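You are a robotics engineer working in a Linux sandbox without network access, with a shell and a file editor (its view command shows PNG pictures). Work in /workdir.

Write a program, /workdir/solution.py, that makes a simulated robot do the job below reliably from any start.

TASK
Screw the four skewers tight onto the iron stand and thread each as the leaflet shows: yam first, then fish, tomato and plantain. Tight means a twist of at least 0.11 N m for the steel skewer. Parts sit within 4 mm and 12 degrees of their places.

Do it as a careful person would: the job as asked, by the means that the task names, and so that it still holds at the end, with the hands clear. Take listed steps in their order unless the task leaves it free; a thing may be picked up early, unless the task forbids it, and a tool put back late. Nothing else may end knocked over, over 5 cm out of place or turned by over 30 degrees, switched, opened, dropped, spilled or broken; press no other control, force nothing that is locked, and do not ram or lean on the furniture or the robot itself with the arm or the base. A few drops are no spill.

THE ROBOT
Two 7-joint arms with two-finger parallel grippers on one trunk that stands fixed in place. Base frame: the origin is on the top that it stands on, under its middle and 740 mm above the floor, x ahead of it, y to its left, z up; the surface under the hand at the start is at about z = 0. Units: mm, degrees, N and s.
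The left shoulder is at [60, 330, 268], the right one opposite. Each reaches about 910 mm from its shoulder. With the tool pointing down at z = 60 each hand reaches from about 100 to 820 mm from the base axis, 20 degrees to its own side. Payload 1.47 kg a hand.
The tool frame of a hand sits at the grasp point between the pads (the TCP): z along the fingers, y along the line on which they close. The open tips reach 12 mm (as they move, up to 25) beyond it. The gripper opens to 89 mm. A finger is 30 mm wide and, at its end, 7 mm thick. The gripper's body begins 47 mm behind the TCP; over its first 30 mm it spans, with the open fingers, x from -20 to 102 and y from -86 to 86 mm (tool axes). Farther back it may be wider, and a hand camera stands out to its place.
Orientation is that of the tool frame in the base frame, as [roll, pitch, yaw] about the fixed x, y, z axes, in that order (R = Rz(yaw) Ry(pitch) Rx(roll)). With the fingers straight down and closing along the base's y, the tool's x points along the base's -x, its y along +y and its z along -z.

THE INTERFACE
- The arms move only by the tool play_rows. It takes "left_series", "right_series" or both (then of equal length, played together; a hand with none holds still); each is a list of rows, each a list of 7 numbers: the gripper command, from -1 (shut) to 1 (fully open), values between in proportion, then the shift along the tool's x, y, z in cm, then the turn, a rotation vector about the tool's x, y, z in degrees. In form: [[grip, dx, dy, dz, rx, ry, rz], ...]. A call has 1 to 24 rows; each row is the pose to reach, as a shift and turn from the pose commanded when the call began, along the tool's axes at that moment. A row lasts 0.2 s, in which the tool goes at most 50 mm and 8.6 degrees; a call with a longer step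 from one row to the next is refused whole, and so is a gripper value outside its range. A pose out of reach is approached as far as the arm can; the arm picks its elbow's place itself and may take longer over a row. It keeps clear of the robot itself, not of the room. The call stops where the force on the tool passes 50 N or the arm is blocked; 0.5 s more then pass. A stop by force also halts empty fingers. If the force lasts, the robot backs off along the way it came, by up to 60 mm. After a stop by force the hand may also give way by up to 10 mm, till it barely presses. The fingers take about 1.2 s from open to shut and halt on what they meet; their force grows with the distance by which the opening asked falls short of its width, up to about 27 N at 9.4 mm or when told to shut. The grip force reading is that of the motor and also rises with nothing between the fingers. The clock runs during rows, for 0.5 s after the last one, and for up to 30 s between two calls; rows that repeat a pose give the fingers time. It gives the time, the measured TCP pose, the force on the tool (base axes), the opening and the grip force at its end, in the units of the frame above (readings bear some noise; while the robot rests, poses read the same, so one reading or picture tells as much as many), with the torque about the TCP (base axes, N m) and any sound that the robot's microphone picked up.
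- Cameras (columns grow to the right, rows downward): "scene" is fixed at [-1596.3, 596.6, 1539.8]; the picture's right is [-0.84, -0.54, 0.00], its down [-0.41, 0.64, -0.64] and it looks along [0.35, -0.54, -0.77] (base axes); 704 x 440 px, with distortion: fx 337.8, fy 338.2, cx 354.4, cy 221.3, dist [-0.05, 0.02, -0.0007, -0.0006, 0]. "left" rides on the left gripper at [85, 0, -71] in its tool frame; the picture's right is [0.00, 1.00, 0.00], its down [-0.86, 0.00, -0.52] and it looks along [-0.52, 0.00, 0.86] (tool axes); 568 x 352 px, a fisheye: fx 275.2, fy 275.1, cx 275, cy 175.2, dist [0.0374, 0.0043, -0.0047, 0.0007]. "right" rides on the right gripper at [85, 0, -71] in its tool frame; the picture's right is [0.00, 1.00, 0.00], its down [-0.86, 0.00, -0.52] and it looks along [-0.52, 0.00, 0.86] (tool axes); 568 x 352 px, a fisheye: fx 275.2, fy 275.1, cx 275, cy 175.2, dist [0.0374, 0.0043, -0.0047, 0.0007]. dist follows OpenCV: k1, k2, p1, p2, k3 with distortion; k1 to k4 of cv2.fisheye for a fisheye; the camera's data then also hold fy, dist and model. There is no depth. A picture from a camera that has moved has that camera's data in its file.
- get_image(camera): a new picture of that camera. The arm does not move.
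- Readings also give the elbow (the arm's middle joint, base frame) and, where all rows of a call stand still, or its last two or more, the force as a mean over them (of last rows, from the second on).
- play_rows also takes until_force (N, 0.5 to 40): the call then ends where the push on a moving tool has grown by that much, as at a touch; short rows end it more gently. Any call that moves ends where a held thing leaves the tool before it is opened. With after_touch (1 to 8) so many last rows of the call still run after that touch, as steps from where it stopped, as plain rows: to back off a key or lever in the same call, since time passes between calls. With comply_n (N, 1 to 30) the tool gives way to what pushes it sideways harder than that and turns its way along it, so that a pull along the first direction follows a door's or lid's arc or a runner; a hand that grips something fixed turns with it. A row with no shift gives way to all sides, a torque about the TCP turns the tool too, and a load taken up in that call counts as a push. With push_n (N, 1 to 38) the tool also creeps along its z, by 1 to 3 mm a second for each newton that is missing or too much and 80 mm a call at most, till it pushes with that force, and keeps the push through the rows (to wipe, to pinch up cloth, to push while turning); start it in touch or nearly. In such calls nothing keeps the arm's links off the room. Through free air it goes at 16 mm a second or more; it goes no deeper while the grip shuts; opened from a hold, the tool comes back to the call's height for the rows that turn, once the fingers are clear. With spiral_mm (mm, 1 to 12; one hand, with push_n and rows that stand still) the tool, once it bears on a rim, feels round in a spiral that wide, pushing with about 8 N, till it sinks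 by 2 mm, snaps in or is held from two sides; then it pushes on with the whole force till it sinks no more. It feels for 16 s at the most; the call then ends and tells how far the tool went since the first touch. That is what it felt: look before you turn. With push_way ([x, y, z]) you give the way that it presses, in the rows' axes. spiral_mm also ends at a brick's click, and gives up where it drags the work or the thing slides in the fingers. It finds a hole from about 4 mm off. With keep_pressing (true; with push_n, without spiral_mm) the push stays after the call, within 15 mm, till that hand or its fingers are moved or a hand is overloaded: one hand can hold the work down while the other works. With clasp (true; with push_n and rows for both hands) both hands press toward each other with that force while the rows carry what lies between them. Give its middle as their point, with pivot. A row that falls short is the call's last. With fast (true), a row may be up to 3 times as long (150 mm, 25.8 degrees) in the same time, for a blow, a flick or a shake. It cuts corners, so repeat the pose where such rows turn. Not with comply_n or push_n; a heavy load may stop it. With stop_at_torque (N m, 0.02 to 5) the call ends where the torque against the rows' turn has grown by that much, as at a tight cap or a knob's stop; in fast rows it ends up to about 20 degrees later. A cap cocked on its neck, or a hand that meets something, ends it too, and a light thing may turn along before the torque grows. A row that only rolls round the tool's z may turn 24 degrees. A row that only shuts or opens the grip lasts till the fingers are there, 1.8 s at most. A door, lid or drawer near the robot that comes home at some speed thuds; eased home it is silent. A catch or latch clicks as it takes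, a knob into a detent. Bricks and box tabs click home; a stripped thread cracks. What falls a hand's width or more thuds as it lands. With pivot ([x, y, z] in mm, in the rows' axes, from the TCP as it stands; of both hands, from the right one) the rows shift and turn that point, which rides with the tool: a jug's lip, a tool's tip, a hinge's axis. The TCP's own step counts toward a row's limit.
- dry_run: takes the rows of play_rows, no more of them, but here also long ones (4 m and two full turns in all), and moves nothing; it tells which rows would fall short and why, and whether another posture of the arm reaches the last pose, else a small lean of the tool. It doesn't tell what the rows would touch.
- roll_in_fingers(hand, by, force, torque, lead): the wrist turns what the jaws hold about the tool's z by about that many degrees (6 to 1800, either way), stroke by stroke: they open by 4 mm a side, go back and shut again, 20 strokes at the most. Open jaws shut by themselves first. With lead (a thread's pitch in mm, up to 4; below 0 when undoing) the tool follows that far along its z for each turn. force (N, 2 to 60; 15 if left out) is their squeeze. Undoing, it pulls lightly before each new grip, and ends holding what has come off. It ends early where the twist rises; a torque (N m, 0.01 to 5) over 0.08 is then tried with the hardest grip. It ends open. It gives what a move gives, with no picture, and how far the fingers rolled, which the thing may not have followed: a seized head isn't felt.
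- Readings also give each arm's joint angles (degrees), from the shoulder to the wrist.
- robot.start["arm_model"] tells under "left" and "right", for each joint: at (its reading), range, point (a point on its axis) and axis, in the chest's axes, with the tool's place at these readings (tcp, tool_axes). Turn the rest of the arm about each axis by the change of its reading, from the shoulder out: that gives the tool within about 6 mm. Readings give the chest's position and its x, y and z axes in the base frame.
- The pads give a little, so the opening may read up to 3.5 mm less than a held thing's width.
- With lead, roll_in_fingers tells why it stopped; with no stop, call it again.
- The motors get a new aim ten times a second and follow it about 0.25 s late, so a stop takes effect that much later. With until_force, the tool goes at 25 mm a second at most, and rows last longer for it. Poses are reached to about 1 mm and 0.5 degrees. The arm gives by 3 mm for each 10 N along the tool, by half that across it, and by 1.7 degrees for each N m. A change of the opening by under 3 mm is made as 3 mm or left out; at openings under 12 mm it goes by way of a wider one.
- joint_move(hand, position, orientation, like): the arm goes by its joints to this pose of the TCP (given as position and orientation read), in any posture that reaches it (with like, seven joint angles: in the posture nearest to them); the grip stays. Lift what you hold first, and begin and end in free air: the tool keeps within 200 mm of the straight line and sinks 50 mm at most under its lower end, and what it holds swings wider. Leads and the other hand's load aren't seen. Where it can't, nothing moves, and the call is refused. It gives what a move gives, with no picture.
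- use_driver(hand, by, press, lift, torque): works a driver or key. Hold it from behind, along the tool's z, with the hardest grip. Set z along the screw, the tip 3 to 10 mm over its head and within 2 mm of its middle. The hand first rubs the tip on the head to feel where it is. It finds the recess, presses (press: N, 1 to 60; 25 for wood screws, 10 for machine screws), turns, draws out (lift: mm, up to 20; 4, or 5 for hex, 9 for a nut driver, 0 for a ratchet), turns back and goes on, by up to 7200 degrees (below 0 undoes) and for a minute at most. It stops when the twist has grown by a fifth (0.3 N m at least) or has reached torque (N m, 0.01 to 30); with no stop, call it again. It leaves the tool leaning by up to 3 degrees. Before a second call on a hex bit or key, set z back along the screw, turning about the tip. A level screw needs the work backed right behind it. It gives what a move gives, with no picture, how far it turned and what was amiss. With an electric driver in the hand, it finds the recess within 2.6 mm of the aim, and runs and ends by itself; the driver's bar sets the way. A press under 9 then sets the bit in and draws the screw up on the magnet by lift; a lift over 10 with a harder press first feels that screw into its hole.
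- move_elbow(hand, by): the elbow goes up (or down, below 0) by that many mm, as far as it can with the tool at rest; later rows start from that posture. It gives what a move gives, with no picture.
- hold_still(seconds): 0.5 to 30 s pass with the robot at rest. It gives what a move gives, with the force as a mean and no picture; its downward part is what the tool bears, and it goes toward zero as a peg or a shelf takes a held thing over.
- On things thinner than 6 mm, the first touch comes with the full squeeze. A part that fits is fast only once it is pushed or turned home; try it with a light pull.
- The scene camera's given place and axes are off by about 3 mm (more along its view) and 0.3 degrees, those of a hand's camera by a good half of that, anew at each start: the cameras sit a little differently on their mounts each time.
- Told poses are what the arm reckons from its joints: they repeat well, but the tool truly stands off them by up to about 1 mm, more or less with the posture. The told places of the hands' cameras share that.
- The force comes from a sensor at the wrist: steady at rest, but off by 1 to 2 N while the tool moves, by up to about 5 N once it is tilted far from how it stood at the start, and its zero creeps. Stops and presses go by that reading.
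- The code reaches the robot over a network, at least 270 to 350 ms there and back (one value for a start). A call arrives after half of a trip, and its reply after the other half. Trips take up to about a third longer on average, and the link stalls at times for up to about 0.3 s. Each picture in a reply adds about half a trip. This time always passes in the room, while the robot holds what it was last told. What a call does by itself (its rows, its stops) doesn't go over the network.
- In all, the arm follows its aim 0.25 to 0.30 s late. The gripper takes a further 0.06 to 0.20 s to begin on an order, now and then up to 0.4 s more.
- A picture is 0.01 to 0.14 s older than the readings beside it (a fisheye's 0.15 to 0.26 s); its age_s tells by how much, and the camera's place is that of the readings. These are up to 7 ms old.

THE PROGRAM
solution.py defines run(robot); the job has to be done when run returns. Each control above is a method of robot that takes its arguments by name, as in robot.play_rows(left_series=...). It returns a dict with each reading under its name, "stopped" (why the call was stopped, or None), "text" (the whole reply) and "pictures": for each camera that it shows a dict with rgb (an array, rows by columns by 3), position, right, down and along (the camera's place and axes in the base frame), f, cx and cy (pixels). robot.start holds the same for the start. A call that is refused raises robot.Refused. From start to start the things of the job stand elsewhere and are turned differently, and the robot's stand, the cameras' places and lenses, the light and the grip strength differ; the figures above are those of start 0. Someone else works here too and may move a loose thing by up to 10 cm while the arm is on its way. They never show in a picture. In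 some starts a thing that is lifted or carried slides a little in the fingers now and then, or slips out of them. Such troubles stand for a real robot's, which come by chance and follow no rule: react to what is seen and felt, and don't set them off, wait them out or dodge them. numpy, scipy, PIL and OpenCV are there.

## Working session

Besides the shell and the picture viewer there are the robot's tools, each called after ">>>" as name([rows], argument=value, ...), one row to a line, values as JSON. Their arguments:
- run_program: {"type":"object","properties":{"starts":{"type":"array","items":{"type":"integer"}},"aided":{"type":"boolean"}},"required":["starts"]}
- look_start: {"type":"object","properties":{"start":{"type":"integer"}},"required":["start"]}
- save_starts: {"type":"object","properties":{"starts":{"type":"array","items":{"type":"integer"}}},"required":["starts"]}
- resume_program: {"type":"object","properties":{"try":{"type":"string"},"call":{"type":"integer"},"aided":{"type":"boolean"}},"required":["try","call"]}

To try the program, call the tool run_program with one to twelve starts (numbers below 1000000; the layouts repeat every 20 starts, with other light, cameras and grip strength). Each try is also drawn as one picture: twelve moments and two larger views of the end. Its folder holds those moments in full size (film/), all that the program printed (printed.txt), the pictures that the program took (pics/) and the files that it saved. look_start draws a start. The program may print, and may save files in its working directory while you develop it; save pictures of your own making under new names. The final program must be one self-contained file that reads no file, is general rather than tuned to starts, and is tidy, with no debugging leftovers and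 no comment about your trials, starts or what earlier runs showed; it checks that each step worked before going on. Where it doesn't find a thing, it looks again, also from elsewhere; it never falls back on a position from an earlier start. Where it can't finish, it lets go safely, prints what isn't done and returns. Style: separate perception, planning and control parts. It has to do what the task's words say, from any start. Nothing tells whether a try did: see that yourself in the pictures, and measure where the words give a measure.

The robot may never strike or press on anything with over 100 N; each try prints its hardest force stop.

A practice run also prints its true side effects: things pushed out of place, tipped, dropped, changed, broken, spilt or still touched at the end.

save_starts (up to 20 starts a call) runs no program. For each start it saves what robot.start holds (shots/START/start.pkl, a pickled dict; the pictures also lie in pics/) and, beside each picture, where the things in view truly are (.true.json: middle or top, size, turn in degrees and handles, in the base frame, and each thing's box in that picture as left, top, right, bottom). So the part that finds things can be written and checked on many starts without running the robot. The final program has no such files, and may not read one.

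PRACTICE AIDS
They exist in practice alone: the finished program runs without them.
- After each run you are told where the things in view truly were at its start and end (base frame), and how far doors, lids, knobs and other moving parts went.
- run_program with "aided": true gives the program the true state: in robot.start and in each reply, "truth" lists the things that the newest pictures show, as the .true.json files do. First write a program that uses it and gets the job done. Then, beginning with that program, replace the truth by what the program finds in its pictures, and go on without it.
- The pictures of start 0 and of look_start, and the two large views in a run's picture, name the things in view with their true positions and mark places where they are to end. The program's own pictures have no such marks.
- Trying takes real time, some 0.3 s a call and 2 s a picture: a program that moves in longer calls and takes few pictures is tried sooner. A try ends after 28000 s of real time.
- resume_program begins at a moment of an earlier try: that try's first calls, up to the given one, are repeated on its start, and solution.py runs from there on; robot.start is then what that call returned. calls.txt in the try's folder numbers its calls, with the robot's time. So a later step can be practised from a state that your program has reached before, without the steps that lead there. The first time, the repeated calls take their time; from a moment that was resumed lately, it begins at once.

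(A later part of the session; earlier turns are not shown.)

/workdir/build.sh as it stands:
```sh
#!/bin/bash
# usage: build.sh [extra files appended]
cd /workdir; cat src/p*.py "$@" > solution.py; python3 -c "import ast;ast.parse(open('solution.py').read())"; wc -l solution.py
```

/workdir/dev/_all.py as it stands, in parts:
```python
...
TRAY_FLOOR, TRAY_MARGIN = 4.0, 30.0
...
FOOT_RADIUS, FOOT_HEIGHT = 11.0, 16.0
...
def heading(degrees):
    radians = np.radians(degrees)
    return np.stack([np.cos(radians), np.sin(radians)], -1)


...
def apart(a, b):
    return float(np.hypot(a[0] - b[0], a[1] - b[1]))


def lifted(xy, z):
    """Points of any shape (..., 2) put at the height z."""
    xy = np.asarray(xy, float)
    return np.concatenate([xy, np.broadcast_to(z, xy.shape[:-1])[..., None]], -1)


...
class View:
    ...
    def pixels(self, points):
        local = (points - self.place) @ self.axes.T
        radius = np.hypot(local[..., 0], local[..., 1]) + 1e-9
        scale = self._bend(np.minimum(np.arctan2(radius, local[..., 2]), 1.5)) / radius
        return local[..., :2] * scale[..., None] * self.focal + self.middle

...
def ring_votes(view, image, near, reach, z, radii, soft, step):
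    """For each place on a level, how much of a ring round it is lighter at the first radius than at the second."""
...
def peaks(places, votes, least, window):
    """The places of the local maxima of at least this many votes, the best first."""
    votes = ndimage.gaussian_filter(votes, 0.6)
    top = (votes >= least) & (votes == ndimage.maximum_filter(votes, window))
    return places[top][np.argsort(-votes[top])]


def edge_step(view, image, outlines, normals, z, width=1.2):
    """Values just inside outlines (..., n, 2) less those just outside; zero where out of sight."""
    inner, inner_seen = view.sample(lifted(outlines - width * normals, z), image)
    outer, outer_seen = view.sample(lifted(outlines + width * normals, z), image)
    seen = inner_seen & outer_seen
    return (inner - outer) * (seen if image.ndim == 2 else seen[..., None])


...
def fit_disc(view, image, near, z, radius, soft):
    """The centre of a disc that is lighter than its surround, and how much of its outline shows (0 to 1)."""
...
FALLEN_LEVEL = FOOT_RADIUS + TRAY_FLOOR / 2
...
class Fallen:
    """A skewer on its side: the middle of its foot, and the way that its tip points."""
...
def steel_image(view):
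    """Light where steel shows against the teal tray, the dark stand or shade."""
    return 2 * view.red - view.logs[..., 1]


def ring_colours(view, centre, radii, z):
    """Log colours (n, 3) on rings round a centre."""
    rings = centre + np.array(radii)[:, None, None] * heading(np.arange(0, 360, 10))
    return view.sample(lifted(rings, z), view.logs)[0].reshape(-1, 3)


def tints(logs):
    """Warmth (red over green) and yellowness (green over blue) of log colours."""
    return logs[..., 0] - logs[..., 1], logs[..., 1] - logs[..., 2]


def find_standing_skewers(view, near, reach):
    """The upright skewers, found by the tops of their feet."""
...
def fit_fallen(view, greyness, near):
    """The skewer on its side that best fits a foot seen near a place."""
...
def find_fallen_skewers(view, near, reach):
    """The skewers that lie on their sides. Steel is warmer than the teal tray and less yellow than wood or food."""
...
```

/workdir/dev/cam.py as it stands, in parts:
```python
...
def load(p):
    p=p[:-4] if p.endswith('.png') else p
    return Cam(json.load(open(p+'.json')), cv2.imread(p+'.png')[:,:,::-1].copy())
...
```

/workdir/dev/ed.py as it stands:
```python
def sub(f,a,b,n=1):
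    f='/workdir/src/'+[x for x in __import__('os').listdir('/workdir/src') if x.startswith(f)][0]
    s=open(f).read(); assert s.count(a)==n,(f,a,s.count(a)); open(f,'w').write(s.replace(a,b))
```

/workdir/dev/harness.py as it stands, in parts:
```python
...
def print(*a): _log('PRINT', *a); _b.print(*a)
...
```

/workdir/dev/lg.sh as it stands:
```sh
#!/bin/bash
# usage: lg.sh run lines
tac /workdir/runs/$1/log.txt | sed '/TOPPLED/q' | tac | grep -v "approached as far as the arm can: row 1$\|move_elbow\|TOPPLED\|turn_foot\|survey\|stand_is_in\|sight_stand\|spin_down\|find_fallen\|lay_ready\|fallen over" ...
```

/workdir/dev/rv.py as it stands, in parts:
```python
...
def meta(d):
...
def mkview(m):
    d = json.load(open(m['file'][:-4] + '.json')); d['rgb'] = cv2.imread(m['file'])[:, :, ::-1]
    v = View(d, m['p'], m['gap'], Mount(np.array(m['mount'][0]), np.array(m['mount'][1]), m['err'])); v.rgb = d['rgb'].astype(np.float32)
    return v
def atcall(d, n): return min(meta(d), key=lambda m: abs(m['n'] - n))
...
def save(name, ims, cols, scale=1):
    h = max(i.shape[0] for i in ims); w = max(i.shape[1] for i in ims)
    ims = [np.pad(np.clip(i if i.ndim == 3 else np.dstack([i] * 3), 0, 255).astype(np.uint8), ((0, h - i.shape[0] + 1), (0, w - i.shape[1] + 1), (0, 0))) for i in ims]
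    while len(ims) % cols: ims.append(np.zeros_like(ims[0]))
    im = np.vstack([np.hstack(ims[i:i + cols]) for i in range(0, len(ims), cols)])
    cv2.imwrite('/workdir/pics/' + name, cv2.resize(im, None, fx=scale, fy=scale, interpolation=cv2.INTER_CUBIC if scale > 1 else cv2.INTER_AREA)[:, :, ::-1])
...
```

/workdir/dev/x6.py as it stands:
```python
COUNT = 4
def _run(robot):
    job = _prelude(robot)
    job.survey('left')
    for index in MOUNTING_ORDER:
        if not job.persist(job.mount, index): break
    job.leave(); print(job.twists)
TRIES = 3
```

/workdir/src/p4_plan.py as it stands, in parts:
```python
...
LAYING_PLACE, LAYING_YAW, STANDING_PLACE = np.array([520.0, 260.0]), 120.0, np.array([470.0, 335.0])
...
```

```bash
cd /workdir && dev/lg.sh 034_start480 60; grep -n TOPPLED runs/034_start480/log.txt
```

```text
 241.6 #122 sight_fallen (left, fallen@[308.6 140.2]/204 q0.95) -> fallen@[297.2 131.3]/203 q0.78 
 248.2 #125 close_on_fallen (left, Pose([309.2 136.3  27. ] 23 0), 30.00) -> False pos [308.8 136.6  48.8] F [-0.1  0.6 -0.7] gap 29.7 sq 0.0 q [  41   -8   -4  160   -1   27 
 249.3 #126 PRINT Setback: the fingers find no hold on the fallen skewer.
 333.4 #170 sight_fallen (left, fallen@[353.1 169.6]/236 q0.98) -> fallen@[361.5 174.6]/232 q0.79 
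 344.3 #176 close_on_fallen (left, Pose([363.9 177.8  27. ] 52 0), 34.00) -> True pos [364.4 178.   39. ] F [-0.4  0.7  0.9] gap 21.6 sq 27.8 q [  35   -1   -8  156    0   25 
 361.7 #183 set_down (left, Pose([522.  256.5  27. ] 300 0)) -> None pos [521.3 256.6 191.9] F [-0.3  0.9 -0.9] gap 34.8 sq 0.1 q [  5   2   4 121   0  57 129]
 364.7 #186 sight_fallen (left, fallen@[520. 260.]/120 q0.00) -> None 
 364.7 #186 PRINT Setback: the fallen skewer doesn't show where it was laid.
 447.5 #230 sight_fallen (left, fallen@[303.5 138. ]/205 q0.96) -> fallen@[317.3 143. ]/205 q0.77 
 459.1 #236 close_on_fallen (left, Pose([320.9 144.7  27. ] 25 0), 34.00) -> True pos [320.8 145.1  29.4] F [0.  0.6 0. ] gap 21.9 sq 27.6 q [  68   -3  -34  160   -4   23 -11
 476.7 #243 set_down (left, Pose([522.  256.5  27. ] 300 0)) -> None pos [521.6 256.6 191.6] F [ 0.   0.7 -0.3] gap 36.0 sq 0.0 q [ 25   2 -16 121   1  57 128]
 479.7 #246 sight_fallen (left, fallen@[520. 260.]/120 q0.00) -> fallen@[517.1 263.1]/120 q0.63 
 495.4 #252 close_on_fallen (left, Pose([488.6 313.   27.6] 120 50), 28.00) -> True pos [488.2 313.3  28.8] F [ 0.   0.7 -0.2] gap 4.8 sq 26.1 q [  82  -70 -116  145  -50   15
 506.3 #257 set_down (left, Pose([481.1 315.4  59.1] 120 -46)) -> None pos [480.7 316.1 191.9] F [ 0.3  0.8 -0.2] gap 18.9 sq 0.1 q [ 151  -31 -122  102  -45  107  -20]
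 511.4 #261 PRINT A part is no longer where it was seen; looking for it again.
 517.4 #263 joint_move left [ 13. -21.  -0. 123.  -0.  78. -77.] [420.3, 247.6, 320.0]
 522.3 #267 confirm (left, sk@[470. 335.] q0.00) -> False 
 575.8 #294 sight_fallen (left, fallen@[306.5  33.6]/185 q0.90) -> fallen@[325.8  68.1]/254 q0.87 
 588.7 #300 close_on_fallen (left, Pose([326.9  72.   27. ] 74 0), 34.00) -> True pos [326.7  72.4  29.5] F [-0.3  0.6 -0.4] gap 21.9 sq 28.0 q [ 34   6  10 150  -2  25 -60]
 604.5 #307 set_down (left, Pose([522.  256.5  27. ] 300 0)) -> None pos [521.5 256.8 191.7] F [-0.3  0.4 -1.1] gap 35.7 sq 0.1 q [  1   2   8 121   0  57 129]
 607.5 #310 sight_fallen (left, fallen@[520. 260.]/120 q0.00) -> None 
 607.5 #310 PRINT Setback: the fallen skewer doesn't show where it was laid.
 620.1 #316 PRINT [0.0, 0.0, 0.0, 0.0]
 620.1 #316 END cpu 56
7:  89.0 #46 TOPPLED [332.4  38.8] 185.47978500513776
9: 121.1 #61 TOPPLED [328.   75.6] 246.80848636417474
11: 152.0 #76 TOPPLED [331.5 150.8] 210.89419881850887
13: 184.7 #91 TOPPLED [348.2 199.1] 253.30348440649144
```

```bash
cd /workdir && python3 dev/rv.py 034_start480:122,170,186,246,260,310
```

```text
/workdir/runs/034_start480/pics/150_left.png sight_fallen [308.5 140.3 164.9]
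/workdir/runs/034_start480/pics/203_left.png sight_fallen [353.  170.2 164.8]
/workdir/runs/034_start480/pics/220_left.png sight_fallen [519.5 259.8 165.3]
/workdir/runs/034_start480/pics/285_left.png sight_fallen [520.1 260.1 164.6]
/workdir/runs/034_start480/pics/301_left.png confirm [469.8 335.  174.3]
/workdir/runs/034_start480/pics/353_left.png sight_fallen [519.6 260.  165.4]
```

View /workdir/pics/a.png

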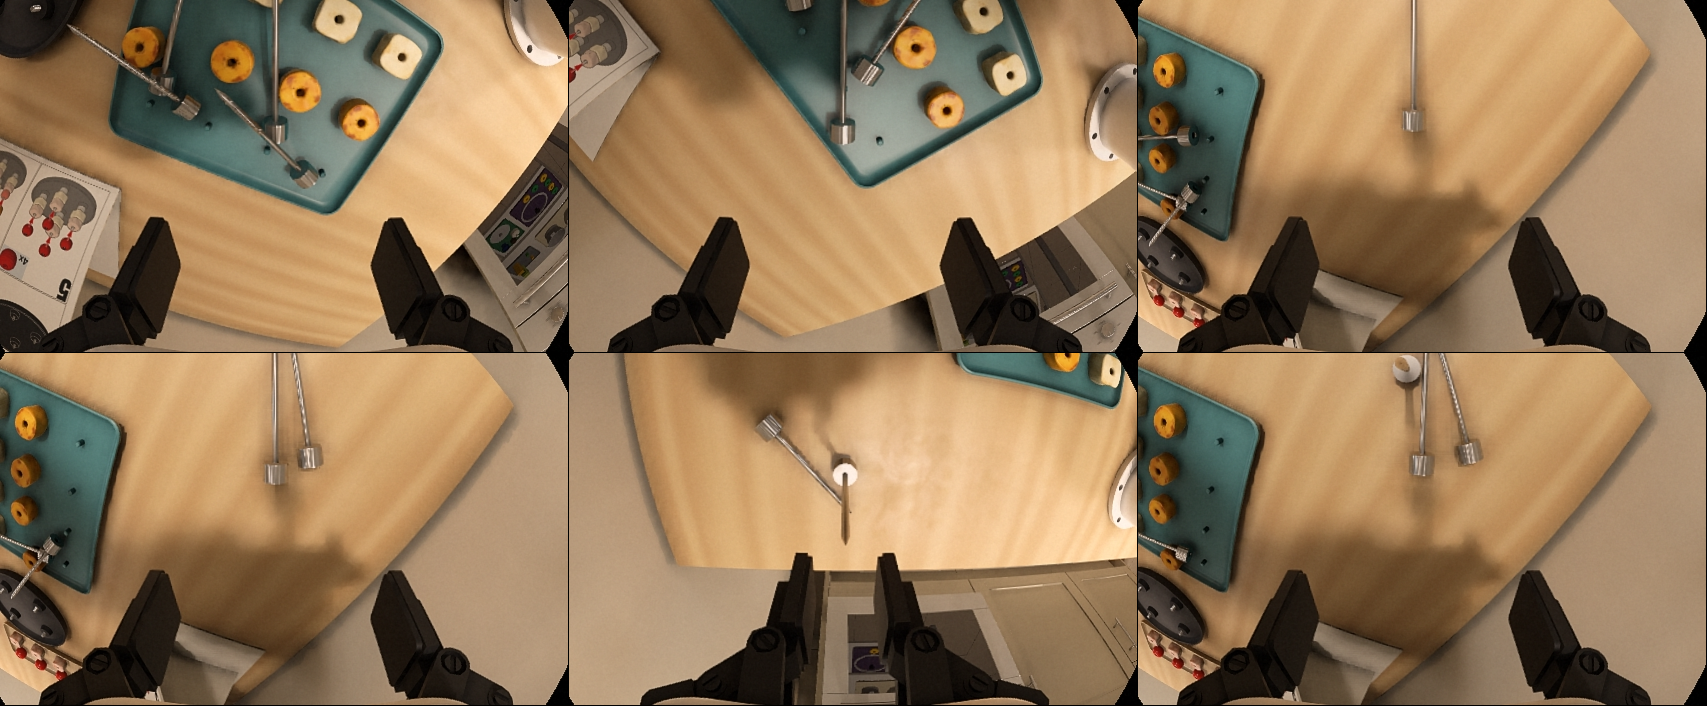

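```bash
cd /workdir/dev && cat rv.py t22.py; python3 - <<'EOF'
import json
M=json.load(open('/workdir/runs/034_start480/meta.json'))
for m in M:
    if m['tag'] in('sight_fallen','confirm') : print(m['n'],m['tag'],[(t['centre'],t['yaw'],t['tilt']) for t in m['truth'] if 'roast' in t['name'] or t['name'].startswith('skewer') or 'steel' in t['name']], len(m['truth']))
print(set(t['name'] for m in M for t in m['truth']))
EOF
```

```text
"""views of runs made with the harness"""
import sys, os, glob, json, numpy as np, cv2, functools
sys.path.insert(0, '/workdir/dev')
src = ''.join(open(f).read() for f in sorted(glob.glob('/workdir/src/p*.py')))
open('/workdir/dev/_all.py', 'w').write(src)
from _all import *
np.set_printoptions(suppress=True, precision=2, linewidth=200, legacy='1.25')
@functools.cache
def meta(d):
    if not d.startswith('/'): d = glob.glob('/workdir/runs/' + d)[-1]
    M = json.load(open(d + '/meta.json'))
    F = sorted([f for f in glob.glob(d + '/pics/*.png') if not os.path.basename(f).startswith('000')], key=lambda f: int(os.path.basename(f).split('_')[0]))
    F = F[-len(M):] if len(F) > len(M) else F
    for m, f in zip(M, F):
        m['file'] = f; m['run'] = d; m['p'] = np.array(m['p']); m['R'] = np.array(m['R'])
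        m['err'] = np.array([k for k in M if k['side'] == m['side']][-1]['mount'][2])
    return M[:len(F)]
def mkview(m):
    d = json.load(open(m['file'][:-4] + '.json')); d['rgb'] = cv2.imread(m['file'])[:, :, ::-1]
    v = View(d, m['p'], m['gap'], Mount(np.array(m['mount'][0]), np.array(m['mount'][1]), m['err'])); v.rgb = d['rgb'].astype(np.float32)
    return v
def atcall(d, n): return min(meta(d), key=lambda m: abs(m['n'] - n))
def tr(m, n): return [t for t in m['truth'] if n in t['name']]
def save(name, ims, cols, scale=1):
    h = max(i.shape[0] for i in ims); w = max(i.shape[1] for i in ims)
    ims = [np.pad(np.clip(i if i.ndim == 3 else np.dstack([i] * 3), 0, 255).astype(np.uint8), ((0, h - i.shape[0] + 1), (0, w - i.shape[1] + 1), (0, 0))) for i in ims]
    while len(ims) % cols: ims.append(np.zeros_like(ims[0]))
    im = np.vstack([np.hstack(ims[i:i + cols]) for i in range(0, len(ims), cols)])
    cv2.imwrite('/workdir/pics/' + name, cv2.resize(im, None, fx=scale, fy=scale, interpolation=cv2.INTER_CUBIC if scale > 1 else cv2.INTER_AREA)[:, :, ::-1])
if __name__ == '__main__':
    ims = []
    for a in sys.argv[1:]:
        d, ns = a.split(':')
        for n in ns.split(','): m = atcall(d, int(n)); print(m['file'], m['tag'], m['p']); ims.append(cv2.imread(m['file'])[:, :, ::-1])
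    save('a.png', ims, 2 if len(ims) < 5 else 3)
from rv import *
import time
ims=[]
L=[]
for d in sorted(glob.glob('/workdir/runs/027_*')):
    M=[m for m in meta(d) if m['tag']=='fallen']; L+=[M[0],M[1],M[4]]
L+=[atcall('025_start462',213)]
for m in L:
    v=mkview(m); t=time.time()
    F=find_fallen_skewers(v,ground_in_sight(v),220); t=time.time()-t
    im=cv2.imread(m['file'])[:,:,::-1].copy()
    for f in F:
        a,b=v.pixels(lifted(np.array([f.place,f.place+85*heading(f.yaw)]),15.)).astype(int)
        c=(255,0,255) if f.quality>0.55 else (0,0,255)
        cv2.line(im,a,b,c,1); cv2.putText(im,'%d'%(100*f.quality),a+[4,-4],0,0.45,c,1)
    ims.append(im[:290,70:490])
print(t)
save('a.png',ims,4,1)
122 sight_fallen [] 16
170 sight_fallen [] 16
186 sight_fallen [] 16
230 sight_fallen [] 16
246 sight_fallen [] 16
261 confirm [] 16
294 sight_fallen [] 16
310 sight_fallen [] 16
{'iron skewer stand', 'fish chunk', 'cherry tomato', 'plantain chunk', 'yam chunk'}
```

```bash
cd /workdir/dev && cat > /tmp/e.py <<'EOF'
from ed import sub
sub('p3','''def find_fallen_skewers(view, near, reach):
    """The skewers that lie on their sides. Steel is warmer than the teal tray and less yellow than wood or food."""
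    greyness = np.subtract(*tints(view.logs))
    places, votes = ring_votes(view, greyness, near, reach, FALLEN_LEVEL, (5.0, 17.0), 0.08, 1.5)
    guesses = [guess for guess in peaks(places, votes, 0.5, 13)
               if abs(np.median(tints(ring_colours(view, guess, [3.0, 6.0], FALLEN_LEVEL))[0]) - 0.1) < 0.25]
    return [fallen for fallen in (fit_fallen(view, greyness, guess) for guess in guesses) if fallen.quality > 0.45]
''','''def find_fallen_skewers(view, near, reach):
    """The skewers that lie on their sides. Steel is warmer than the teal tray and less yellow than wood or food."""
    found = []
    for steel in (np.subtract(*tints(view.logs)), steel_on_wood(view)):
        places, votes = ring_votes(view, steel, near, reach, FALLEN_LEVEL, (5.0, 17.0), 0.08, 1.5)
        found += [fit_fallen(view, steel, guess) for guess in peaks(places, votes, 0.5, 13)
                  if abs(np.median(tints(ring_colours(view, guess, [3.0, 6.0], FALLEN_LEVEL))[0]) - 0.1) < 0.25]
    return [fallen for fallen in found if fallen.quality > 0.45]
''')
sub('p3','''def steel_image(view):
    """Light where steel shows against the teal tray, the dark stand or shade."""
    return 2 * view.red - view.logs[..., 1]
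''','''def steel_on_tray(view):
    """Light where steel shows against the teal tray or shade."""
    return 2 * view.red - view.logs[..., 1]


def steel_on_wood(view):
    """Light where steel shows against the wooden top."""
    return view.logs[..., 2] - view.red
''')
sub('p3','''def find_standing_skewers(view, near, reach):
    """The upright skewers, found by the tops of their feet."""
    steel, z = steel_image(view), TRAY_FLOOR + FOOT_HEIGHT
''','''def find_standing_skewers(view, steel, near, reach):
    """The upright skewers, found by the tops of their feet in an image that shows steel light."""
    z = TRAY_FLOOR + FOOT_HEIGHT
''')
sub('p3','def fit_fallen(view, greyness, near):','def fit_fallen(view, steel, near):')
sub('p3','edge_step(view, greyness, outline','edge_step(view, steel, outline')
sub('p6','''            found += find_standing_skewers(view, near, reach)
''','''            found += find_standing_skewers(view, steel_on_tray(view), near, reach)
            if apart(near, STANDING_PLACE) < reach:
                found += find_standing_skewers(view, steel_on_wood(view), STANDING_PLACE, 25)
''')
sub('p6','fit_disc(view, steel_image(view), skewer.place,','fit_disc(view, steel_on_tray(view), skewer.place,')
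EOF
PYTHONPATH=. python3 /tmp/e.py; cat > t24.py <<'EOF'
from rv import *
ims=[]
for n in (122,170,186,230,246,261,294,310):
    m=atcall('034_start480',n); v=mkview(m)
    im=cv2.imread(m['file'])[:,:,::-1].copy()
    F=find_fallen_skewers(v,m['p'][:2],60)
    print(n,[(f.place,round(f.yaw),round(f.quality,2)) for f in F], find_standing_skewers(v,steel_on_wood(v),STANDING_PLACE,25))
    for f in F:
        a,b=v.pixels(lifted(np.array([f.place,f.place+85*heading(f.yaw)]),13.)).astype(int)
        c=(255,0,255) if f.quality>0.55 else (0,0,255)
        cv2.line(im,a,b,c,1); cv2.circle(im,a,2,c,-1); cv2.putText(im,'%d'%(100*f.quality),a+[14,-4],0,0.45,c,1)
    ims.append(im[:200,150:400])
save('a.png',ims,4,1.5)
EOF
python3 t24.py
```

```text
122 [(array([346.54, 190.  ]), 247, 0.84), (array([321.76, 144.52]), 205, 0.65), (array([297.2 , 131.26]), 203, 0.78), (array([268.93, 122.6 ]), 204, 0.49), (array([334.93, 167.7 ]), 249, 0.55), (array([302. ,  90.1]), 65, 0.56)] []
170 [(array([361.47, 174.67]), 232, 0.79), (array([313.56, 141.6 ]), 202, 0.7), (array([348.46, 156.61]), 232, 0.51)] []
186 [(array([516.74, 262.4 ]), 119, 0.55), (array([516.76, 262.64]), 119, 0.92)] []
230 [(array([317.27, 143.  ]), 203, 0.76), (array([295.1, 130.2]), 201, 0.76), (array([268.03, 128.44]), 357, 0.47), (array([263.66, 159.69]), 276, 0.45)] []
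246 [(array([517.2 , 263.06]), 120, 0.63), (array([535.63, 290.07]), 130, 0.55), (array([517.1, 262.9]), 119, 0.95), (array([535.23, 290.47]), 130, 0.81)] []
261 [(array([534.04, 290.6 ]), 130, 0.57), (array([533.63, 291.14]), 129, 0.96)] [Skewer(place=array([469.3, 333.7]), quality=0.7481186985969543, floor=4.0)]
294 [(array([325.76,  68.  ]), 254, 0.87), (array([316.5 ,  44.87]), 255, 0.66), (array([293.39,  37.3 ]), 184, 0.47), (array([300.36, -17.17]), 74, 0.46), (array([300.8 ,  34.93]), 192, 0.55)] []
310 [(array([548.93, 303.24]), 139, 0.51), (array([519.16, 273.04]), 118, 0.59), (array([548.93, 303.47]), 138, 0.91), (array([518.94, 272.72]), 118, 0.96)] []
```

View /workdir/pics/a.png

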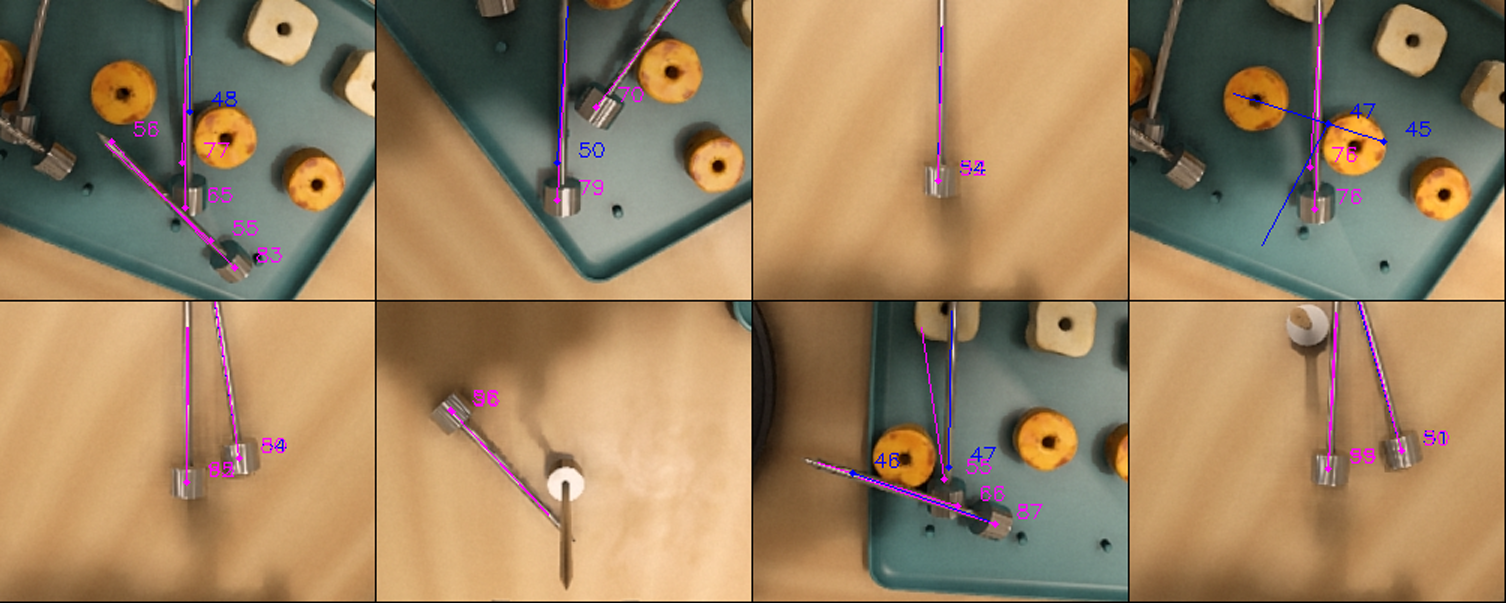

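```bash
cd /workdir/dev && cat > t25.py <<'EOF'
from rv import *
L=[atcall('034_start480',n) for n in (122,170,230,294)]+[atcall('031_start480',124)]
for d in sorted(glob.glob('/workdir/runs/027_*')):
    M=[m for m in meta(d) if m['tag']=='fallen']; L+=[M[1]]
for m in L:
    v=mkview(m)
    F=find_fallen_skewers(v,m['p'][:2],120)
    print(m['run'][-3:],m['n'])
    for f in sorted(F,key=lambda f:-f.quality):
        w,y=tints(ring_colours(v,f.place,[6.5],FALLEN_LEVEL)); w2,y2=tints(ring_colours(v,f.place,[20],FALLEN_LEVEL))
        print('   ',f.place.round(),round(f.yaw),round(f.quality,2),np.percentile(w,[25,50,75]),np.percentile(w2,[50]))
EOF
python3 t25.py
```

```text
480 122
    [315.  36.] 259 0.95 [0.14 0.15 0.16] [-0.27]
    [325.  64.] 256 0.93 [0.14 0.15 0.17] [-0.32]
    [347. 190.] 247 0.84 [0.09 0.13 0.14] [-0.11]
    [297. 131.] 203 0.78 [-0.11 -0.08  0.02] [0.06]
    [322. 145.] 205 0.65 [0.04 0.11 0.14] [-0.15]
    [285.  33.] 72 0.6 [-0.23  0.19  0.38] [-0.01]
    [302.  90.] 65 0.56 [-0.29 -0.26 -0.02] [-0.29]
    [335. 168.] 249 0.55 [-0.09 -0.07 -0.01] [-0.13]
    [269. 123.] 204 0.49 [-0.1   0.05  0.17] [-0.06]
    [358. 217.] 247 0.46 [-0.22 -0.14 -0.12] [-0.26]
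480 170
    [361. 175.] 232 0.79 [0.07 0.12 0.16] [-0.03]
    [314. 142.] 202 0.7 [0.09 0.12 0.14] [-0.05]
    [348. 157.] 232 0.51 [-0.02  0.02  0.07] [-0.03]
480 230
    [315.  35.] 186 0.98 [0.14 0.15 0.15] [-0.28]
    [325.  63.] 257 0.92 [0.13 0.15 0.17] [-0.33]
    [317. 143.] 203 0.76 [0.12 0.14 0.14] [-0.16]
    [295. 130.] 201 0.76 [-0.14 -0.08  0.03] [-0.14]
    [288.  35.] 187 0.48 [-0.28  0.05  0.3 ] [0.05]
    [268. 128.] 357 0.47 [0.1  0.27 0.49] [-0.14]
    [264. 160.] 276 0.45 [-0.12  0.16  0.4 ] [-0.12]
480 294
    [326.  68.] 254 0.87 [0.1  0.14 0.15] [-0.17]
    [316.  45.] 255 0.66 [-0.02  0.1   0.13] [-0.14]
    [301.  35.] 192 0.55 [-0.11  0.    0.06] [0.08]
    [286. -81.] 77 0.54 [0.16 0.17 0.19] [0.21]
    [222.  36.] 0 0.5 [0.01 0.15 0.19] [-0.09]
    [283. -78.] 73 0.5 [0.16 0.18 0.2 ] [0.19]
    [293.  37.] 184 0.47 [-0.12 -0.1   0.03] [0.04]
    [300. -17.] 74 0.46 [0.19 0.27 0.29] [0.29]
480 124
    [308.  56.] 179 0.98 [0.12 0.13 0.15] [-0.26]
    [339.   5.] 190 0.97 [0.12 0.15 0.16] [-0.32]
    [329. 131.] 189 0.89 [0.1  0.11 0.14] [-0.16]
    [274. 119.] 186 0.7 [-0.15  0.01  0.18] [0.07]
    [270.   1.] 180 0.61 [-0.24 -0.08  0.22] [0.29]
    [306. 126.] 188 0.59 [-0.09 -0.07 -0.04] [-0.12]
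    [307.  -1.] 190 0.57 [-0.24 -0.11  0.1 ] [0.29]
    [281. 177.] 22 0.54 [-0.12 -0.1  -0.09] [0.]
    [275.  62.] 185 0.52 [-0.27 -0.21  0.12] [-0.21]
    [277. 115.] 186 0.52 [-0.12 -0.09  0.01] [0.07]
480 98
    [356. 129.] 298 0.79 [0.09 0.11 0.13] [-0.12]
    [362.  18.] 217 0.71 [0.09 0.11 0.14] [-0.04]
    [327. 123.] 104 0.54 [0.12 0.14 0.19] [-0.12]
    [263. 115.] 359 0.47 [-0.05 -0.04 -0.02] [0.]
    [338. 139.] 268 0.46 [-0.12 -0.09 -0.06] [-0.05]
482 127
    [414.  86.] 306 0.8 [0.01 0.03 0.07] [-0.08]
    [333. 123.] 181 0.53 [-0.09 -0.07 -0.04] [0.]
    [388. 134.] 243 0.52 [0.03 0.06 0.08] [-0.12]
    [346.  75.] 57 0.5 [-0.09 -0.08 -0.07] [-0.03]
    [392. -46.] 269 0.49 [-0.    0.02  0.06] [-0.18]
483 98
    [366.  73.] 200 0.68 [0.02 0.03 0.04] [-0.12]
    [317.  57.] 203 0.65 [-0.14 -0.04  0.03] [0.04]
    [345.  64.] 199 0.57 [-0.09 -0.08 -0.03] [-0.08]
    [394.  49.] 26 0.53 [0.02 0.03 0.04] [-0.14]
    [305.  63.] 358 0.46 [-0.15 -0.14 -0.13] [-0.03]
    [439.  74.] 211 0.46 [0.15 0.18 0.19] [0.19]
485 127
    [380.  -2.] 200 0.77 [0.03 0.04 0.09] [-0.08]
    [331. 125.] 182 0.52 [-0.03 -0.02  0.  ] [0.03]
    [280. -41.] 22 0.52 [-0.09 -0.02  0.02] [-0.07]
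    [349.  -8.] 227 0.49 [0.   0.02 0.06] [-0.02]
493 96
    [392.  10.] 104 0.76 [0.04 0.07 0.09] [-0.11]
    [370.   8.] 194 0.59 [-0.04 -0.01  0.02] [0.01]
    [370. 102.] 283 0.59 [0.05 0.08 0.12] [-0.1]
    [335. 122.] 182 0.54 [-0.08 -0.07 -0.04] [0.01]
    [335.   7.] 7 0.53 [-0.09 -0.08 -0.06] [-0.02]
    [299. -12.] 15 0.51 [-0.08 -0.06 -0.01] [-0.1]
    [389. -44.] 259 0.46 [0.08 0.09 0.11] [-0.17]
```

```bash
cd /workdir/dev && cat > /tmp/e.py <<'EOF'
from ed import sub
sub('p3','''    return Fallen(best[:2], best[2], quality)
''','''    teal = max(0.0, 0.05 - np.percentile(tints(ring_colours(view, best[:2], [6.5], FALLEN_LEVEL))[0], 25))
    return Fallen(best[:2], best[2], quality - teal)
''')
EOF
PYTHONPATH=. python3 /tmp/e.py; cd ..; ./build.sh dev/harness.py dev/x3.py dev/x6.py
```

```text
1709 solution.py
```

>>> run_program(starts=[480,483], aided=true)

```text
start 480: the program ran to its end; ended at 1285 s after 645 calls; force stops 0; side effects: none; picture: runs/035_start480/film.png
truly, at the start (base frame, mm): iron skewer stand middle [247.0, -154.0, 13.0], turned -84.0 degrees; yam chunk middle [209.0, 202.0, 15.0], turned -90.0 degrees; fish chunk middle [198.0, -312.0, 15.0], turned -90.0 degrees; cherry tomato middle [198.0, -378.0, 17.0], turned -90.0 degrees; plantain chunk middle [273.0, 202.0, 14.0], turned -90.0 degrees; yam chunk middle [209.0, 144.0, 15.0], turned -90.0 degrees; fish chunk middle [256.0, -312.0, 15.0], turned -90.0 degrees; cherry tomato middle [256.0, -378.0, 17.0], turned -90.0 degrees; plantain chunk middle [273.0, 144.0, 14.0], turned -90.0 degrees; yam chunk middle [209.0, 86.0, 15.0], turned -90.0 degrees; fish chunk middle [314.0, -312.0, 15.0], turned -90.0 degrees; cherry tomato middle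 [314.0, -378.0, 17.0], turned -90.0 degrees; plantain chunk middle [273.0, 86.0, 14.0], turned -90.0 degrees; yam chunk middle [209.0, 28.0, 15.0], turned -90.0 degrees; fish chunk middle [372.0, -312.0, 15.0], turned -90.0 degrees; cherry tomato middle [372.0, -378.0, 17.0], turned -90.0 degrees
truly, at the end (base frame, mm): iron skewer stand middle [247.0, -153.0, 13.0], turned -84.0 degrees; yam chunk middle [209.0, 202.0, 15.0], turned -90.0 degrees; fish chunk middle [198.0, -312.0, 15.0], turned -90.0 degrees; cherry tomato middle [198.0, -378.0, 17.0], turned -90.0 degrees; plantain chunk middle [273.0, 202.0, 14.0], turned -90.0 degrees; yam chunk middle [209.0, 144.0, 15.0], turned -90.0 degrees; fish chunk middle [256.0, -312.0, 15.0], turned -90.0 degrees; cherry tomato middle [256.0, -378.0, 17.0], turned -90.0 degrees; plantain chunk middle [272.0, 144.0, 14.0], turned -90.0 degrees; yam chunk middle [209.0, 86.0, 15.0], turned -90.0 degrees; fish chunk middle [314.0, -312.0, 15.0], turned -90.0 degrees; cherry tomato middle [314.0, -378.0, 17.0], turned -90.0 degrees; plantain chunk middle [273.0, 86.0, 14.0], turned -90.0 degrees; yam chunk middle [209.0, 28.0, 15.0], turned -90.0 degrees; fish chunk middle [372.0, -312.0, 15.0], turned -90.0 degrees; cherry tomato middle [372.0, -378.0, 17.0], turned -90.0 degrees
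A skewer has fallen over; standing it up again.
A part is no longer where it was seen; looking for it again.
A skewer has fallen over; standing it up again.
A skewer has fallen over; standing it up again.
Setback: no loose skewer is in sight with room for the fingers round it.
Setback: no loose skewer is in sight with room for the fingers round it.
Setback: no loose skewer is in sight with room for the fingers round it.
[0.0, 0.28636741887247347, 0.20419587130344646, 0.2725111288980706]

start 483: the program ran to its end; ended at 1397 s after 663 calls; force stops 0; side effects: none; picture: runs/035_start483/film.png
truly, at the start (base frame, mm): iron skewer stand middle [302.0, -120.0, 13.0], turned -91.0 degrees; yam chunk middle [259.0, 202.0, 15.0], turned -90.0 degrees; fish chunk middle [252.0, -303.0, 15.0], turned -98.0 degrees; cherry tomato middle [243.0, -368.0, 17.0], turned -98.0 degrees; plantain chunk middle [323.0, 202.0, 14.0], turned -90.0 degrees; yam chunk middle [259.0, 144.0, 15.0], turned -90.0 degrees; fish chunk middle [310.0, -311.0, 15.0], turned -98.0 degrees; cherry tomato middle [301.0, -376.0, 17.0], turned -98.0 degrees; plantain chunk middle [323.0, 144.0, 14.0], turned -90.0 degrees; yam chunk middle [259.0, 86.0, 15.0], turned -90.0 degrees; fish chunk middle [367.0, -319.0, 15.0], turned -98.0 degrees; cherry tomato middle [358.0, -384.0, 17.0], turned -98.0 degrees; plantain chunk middle [323.0, 86.0, 14.0], turned -90.0 degrees; yam chunk middle [259.0, 28.0, 15.0], turned -90.0 degrees; fish chunk middle [425.0, -327.0, 15.0], turned -98.0 degrees; cherry tomato middle [416.0, -392.0, 17.0], turned -98.0 degrees
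truly, at the end (base frame, mm): iron skewer stand middle [302.0, -120.0, 13.0], turned -91.0 degrees; yam chunk middle [258.0, 202.0, 15.0], turned -90.0 degrees; fish chunk middle [252.0, -303.0, 15.0], turned -98.0 degrees; cherry tomato middle [243.0, -368.0, 17.0], turned -98.0 degrees; plantain chunk middle [322.0, 202.0, 14.0], turned -90.0 degrees; yam chunk middle [258.0, 144.0, 15.0], turned -90.0 degrees; fish chunk middle [310.0, -311.0, 15.0], turned -98.0 degrees; cherry tomato middle [301.0, -376.0, 17.0], turned -98.0 degrees; plantain chunk middle [322.0, 144.0, 14.0], turned -90.0 degrees; yam chunk middle [257.0, 85.0, 15.0], turned -90.0 degrees; fish chunk middle [367.0, -319.0, 15.0], turned -98.0 degrees; cherry tomato middle [358.0, -384.0, 17.0], turned -98.0 degrees; plantain chunk middle [322.0, 86.0, 14.0], turned -90.0 degrees; yam chunk middle [258.0, 28.0, 15.0], turned -90.0 degrees; fish chunk middle [425.0, -327.0, 15.0], turned -98.0 degrees; cherry tomato middle [416.0, -392.0, 17.0], turned -98.0 degrees
A skewer has fallen over; standing it up again.
A skewer has fallen over; standing it up again.
Setback: the fingers find no hold on the fallen skewer.
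A skewer has fallen over; standing it up again.
A skewer has fallen over; standing it up again.
Setback: no loose skewer is in sight with room for the fingers round it.
Setback: no loose skewer is in sight with room for the fingers round it.
Setback: no loose skewer is in sight with room for the fingers round it.
[0.0, 0.2553012161800047, 0.25834648375666364, 0.22479785567631277]
```

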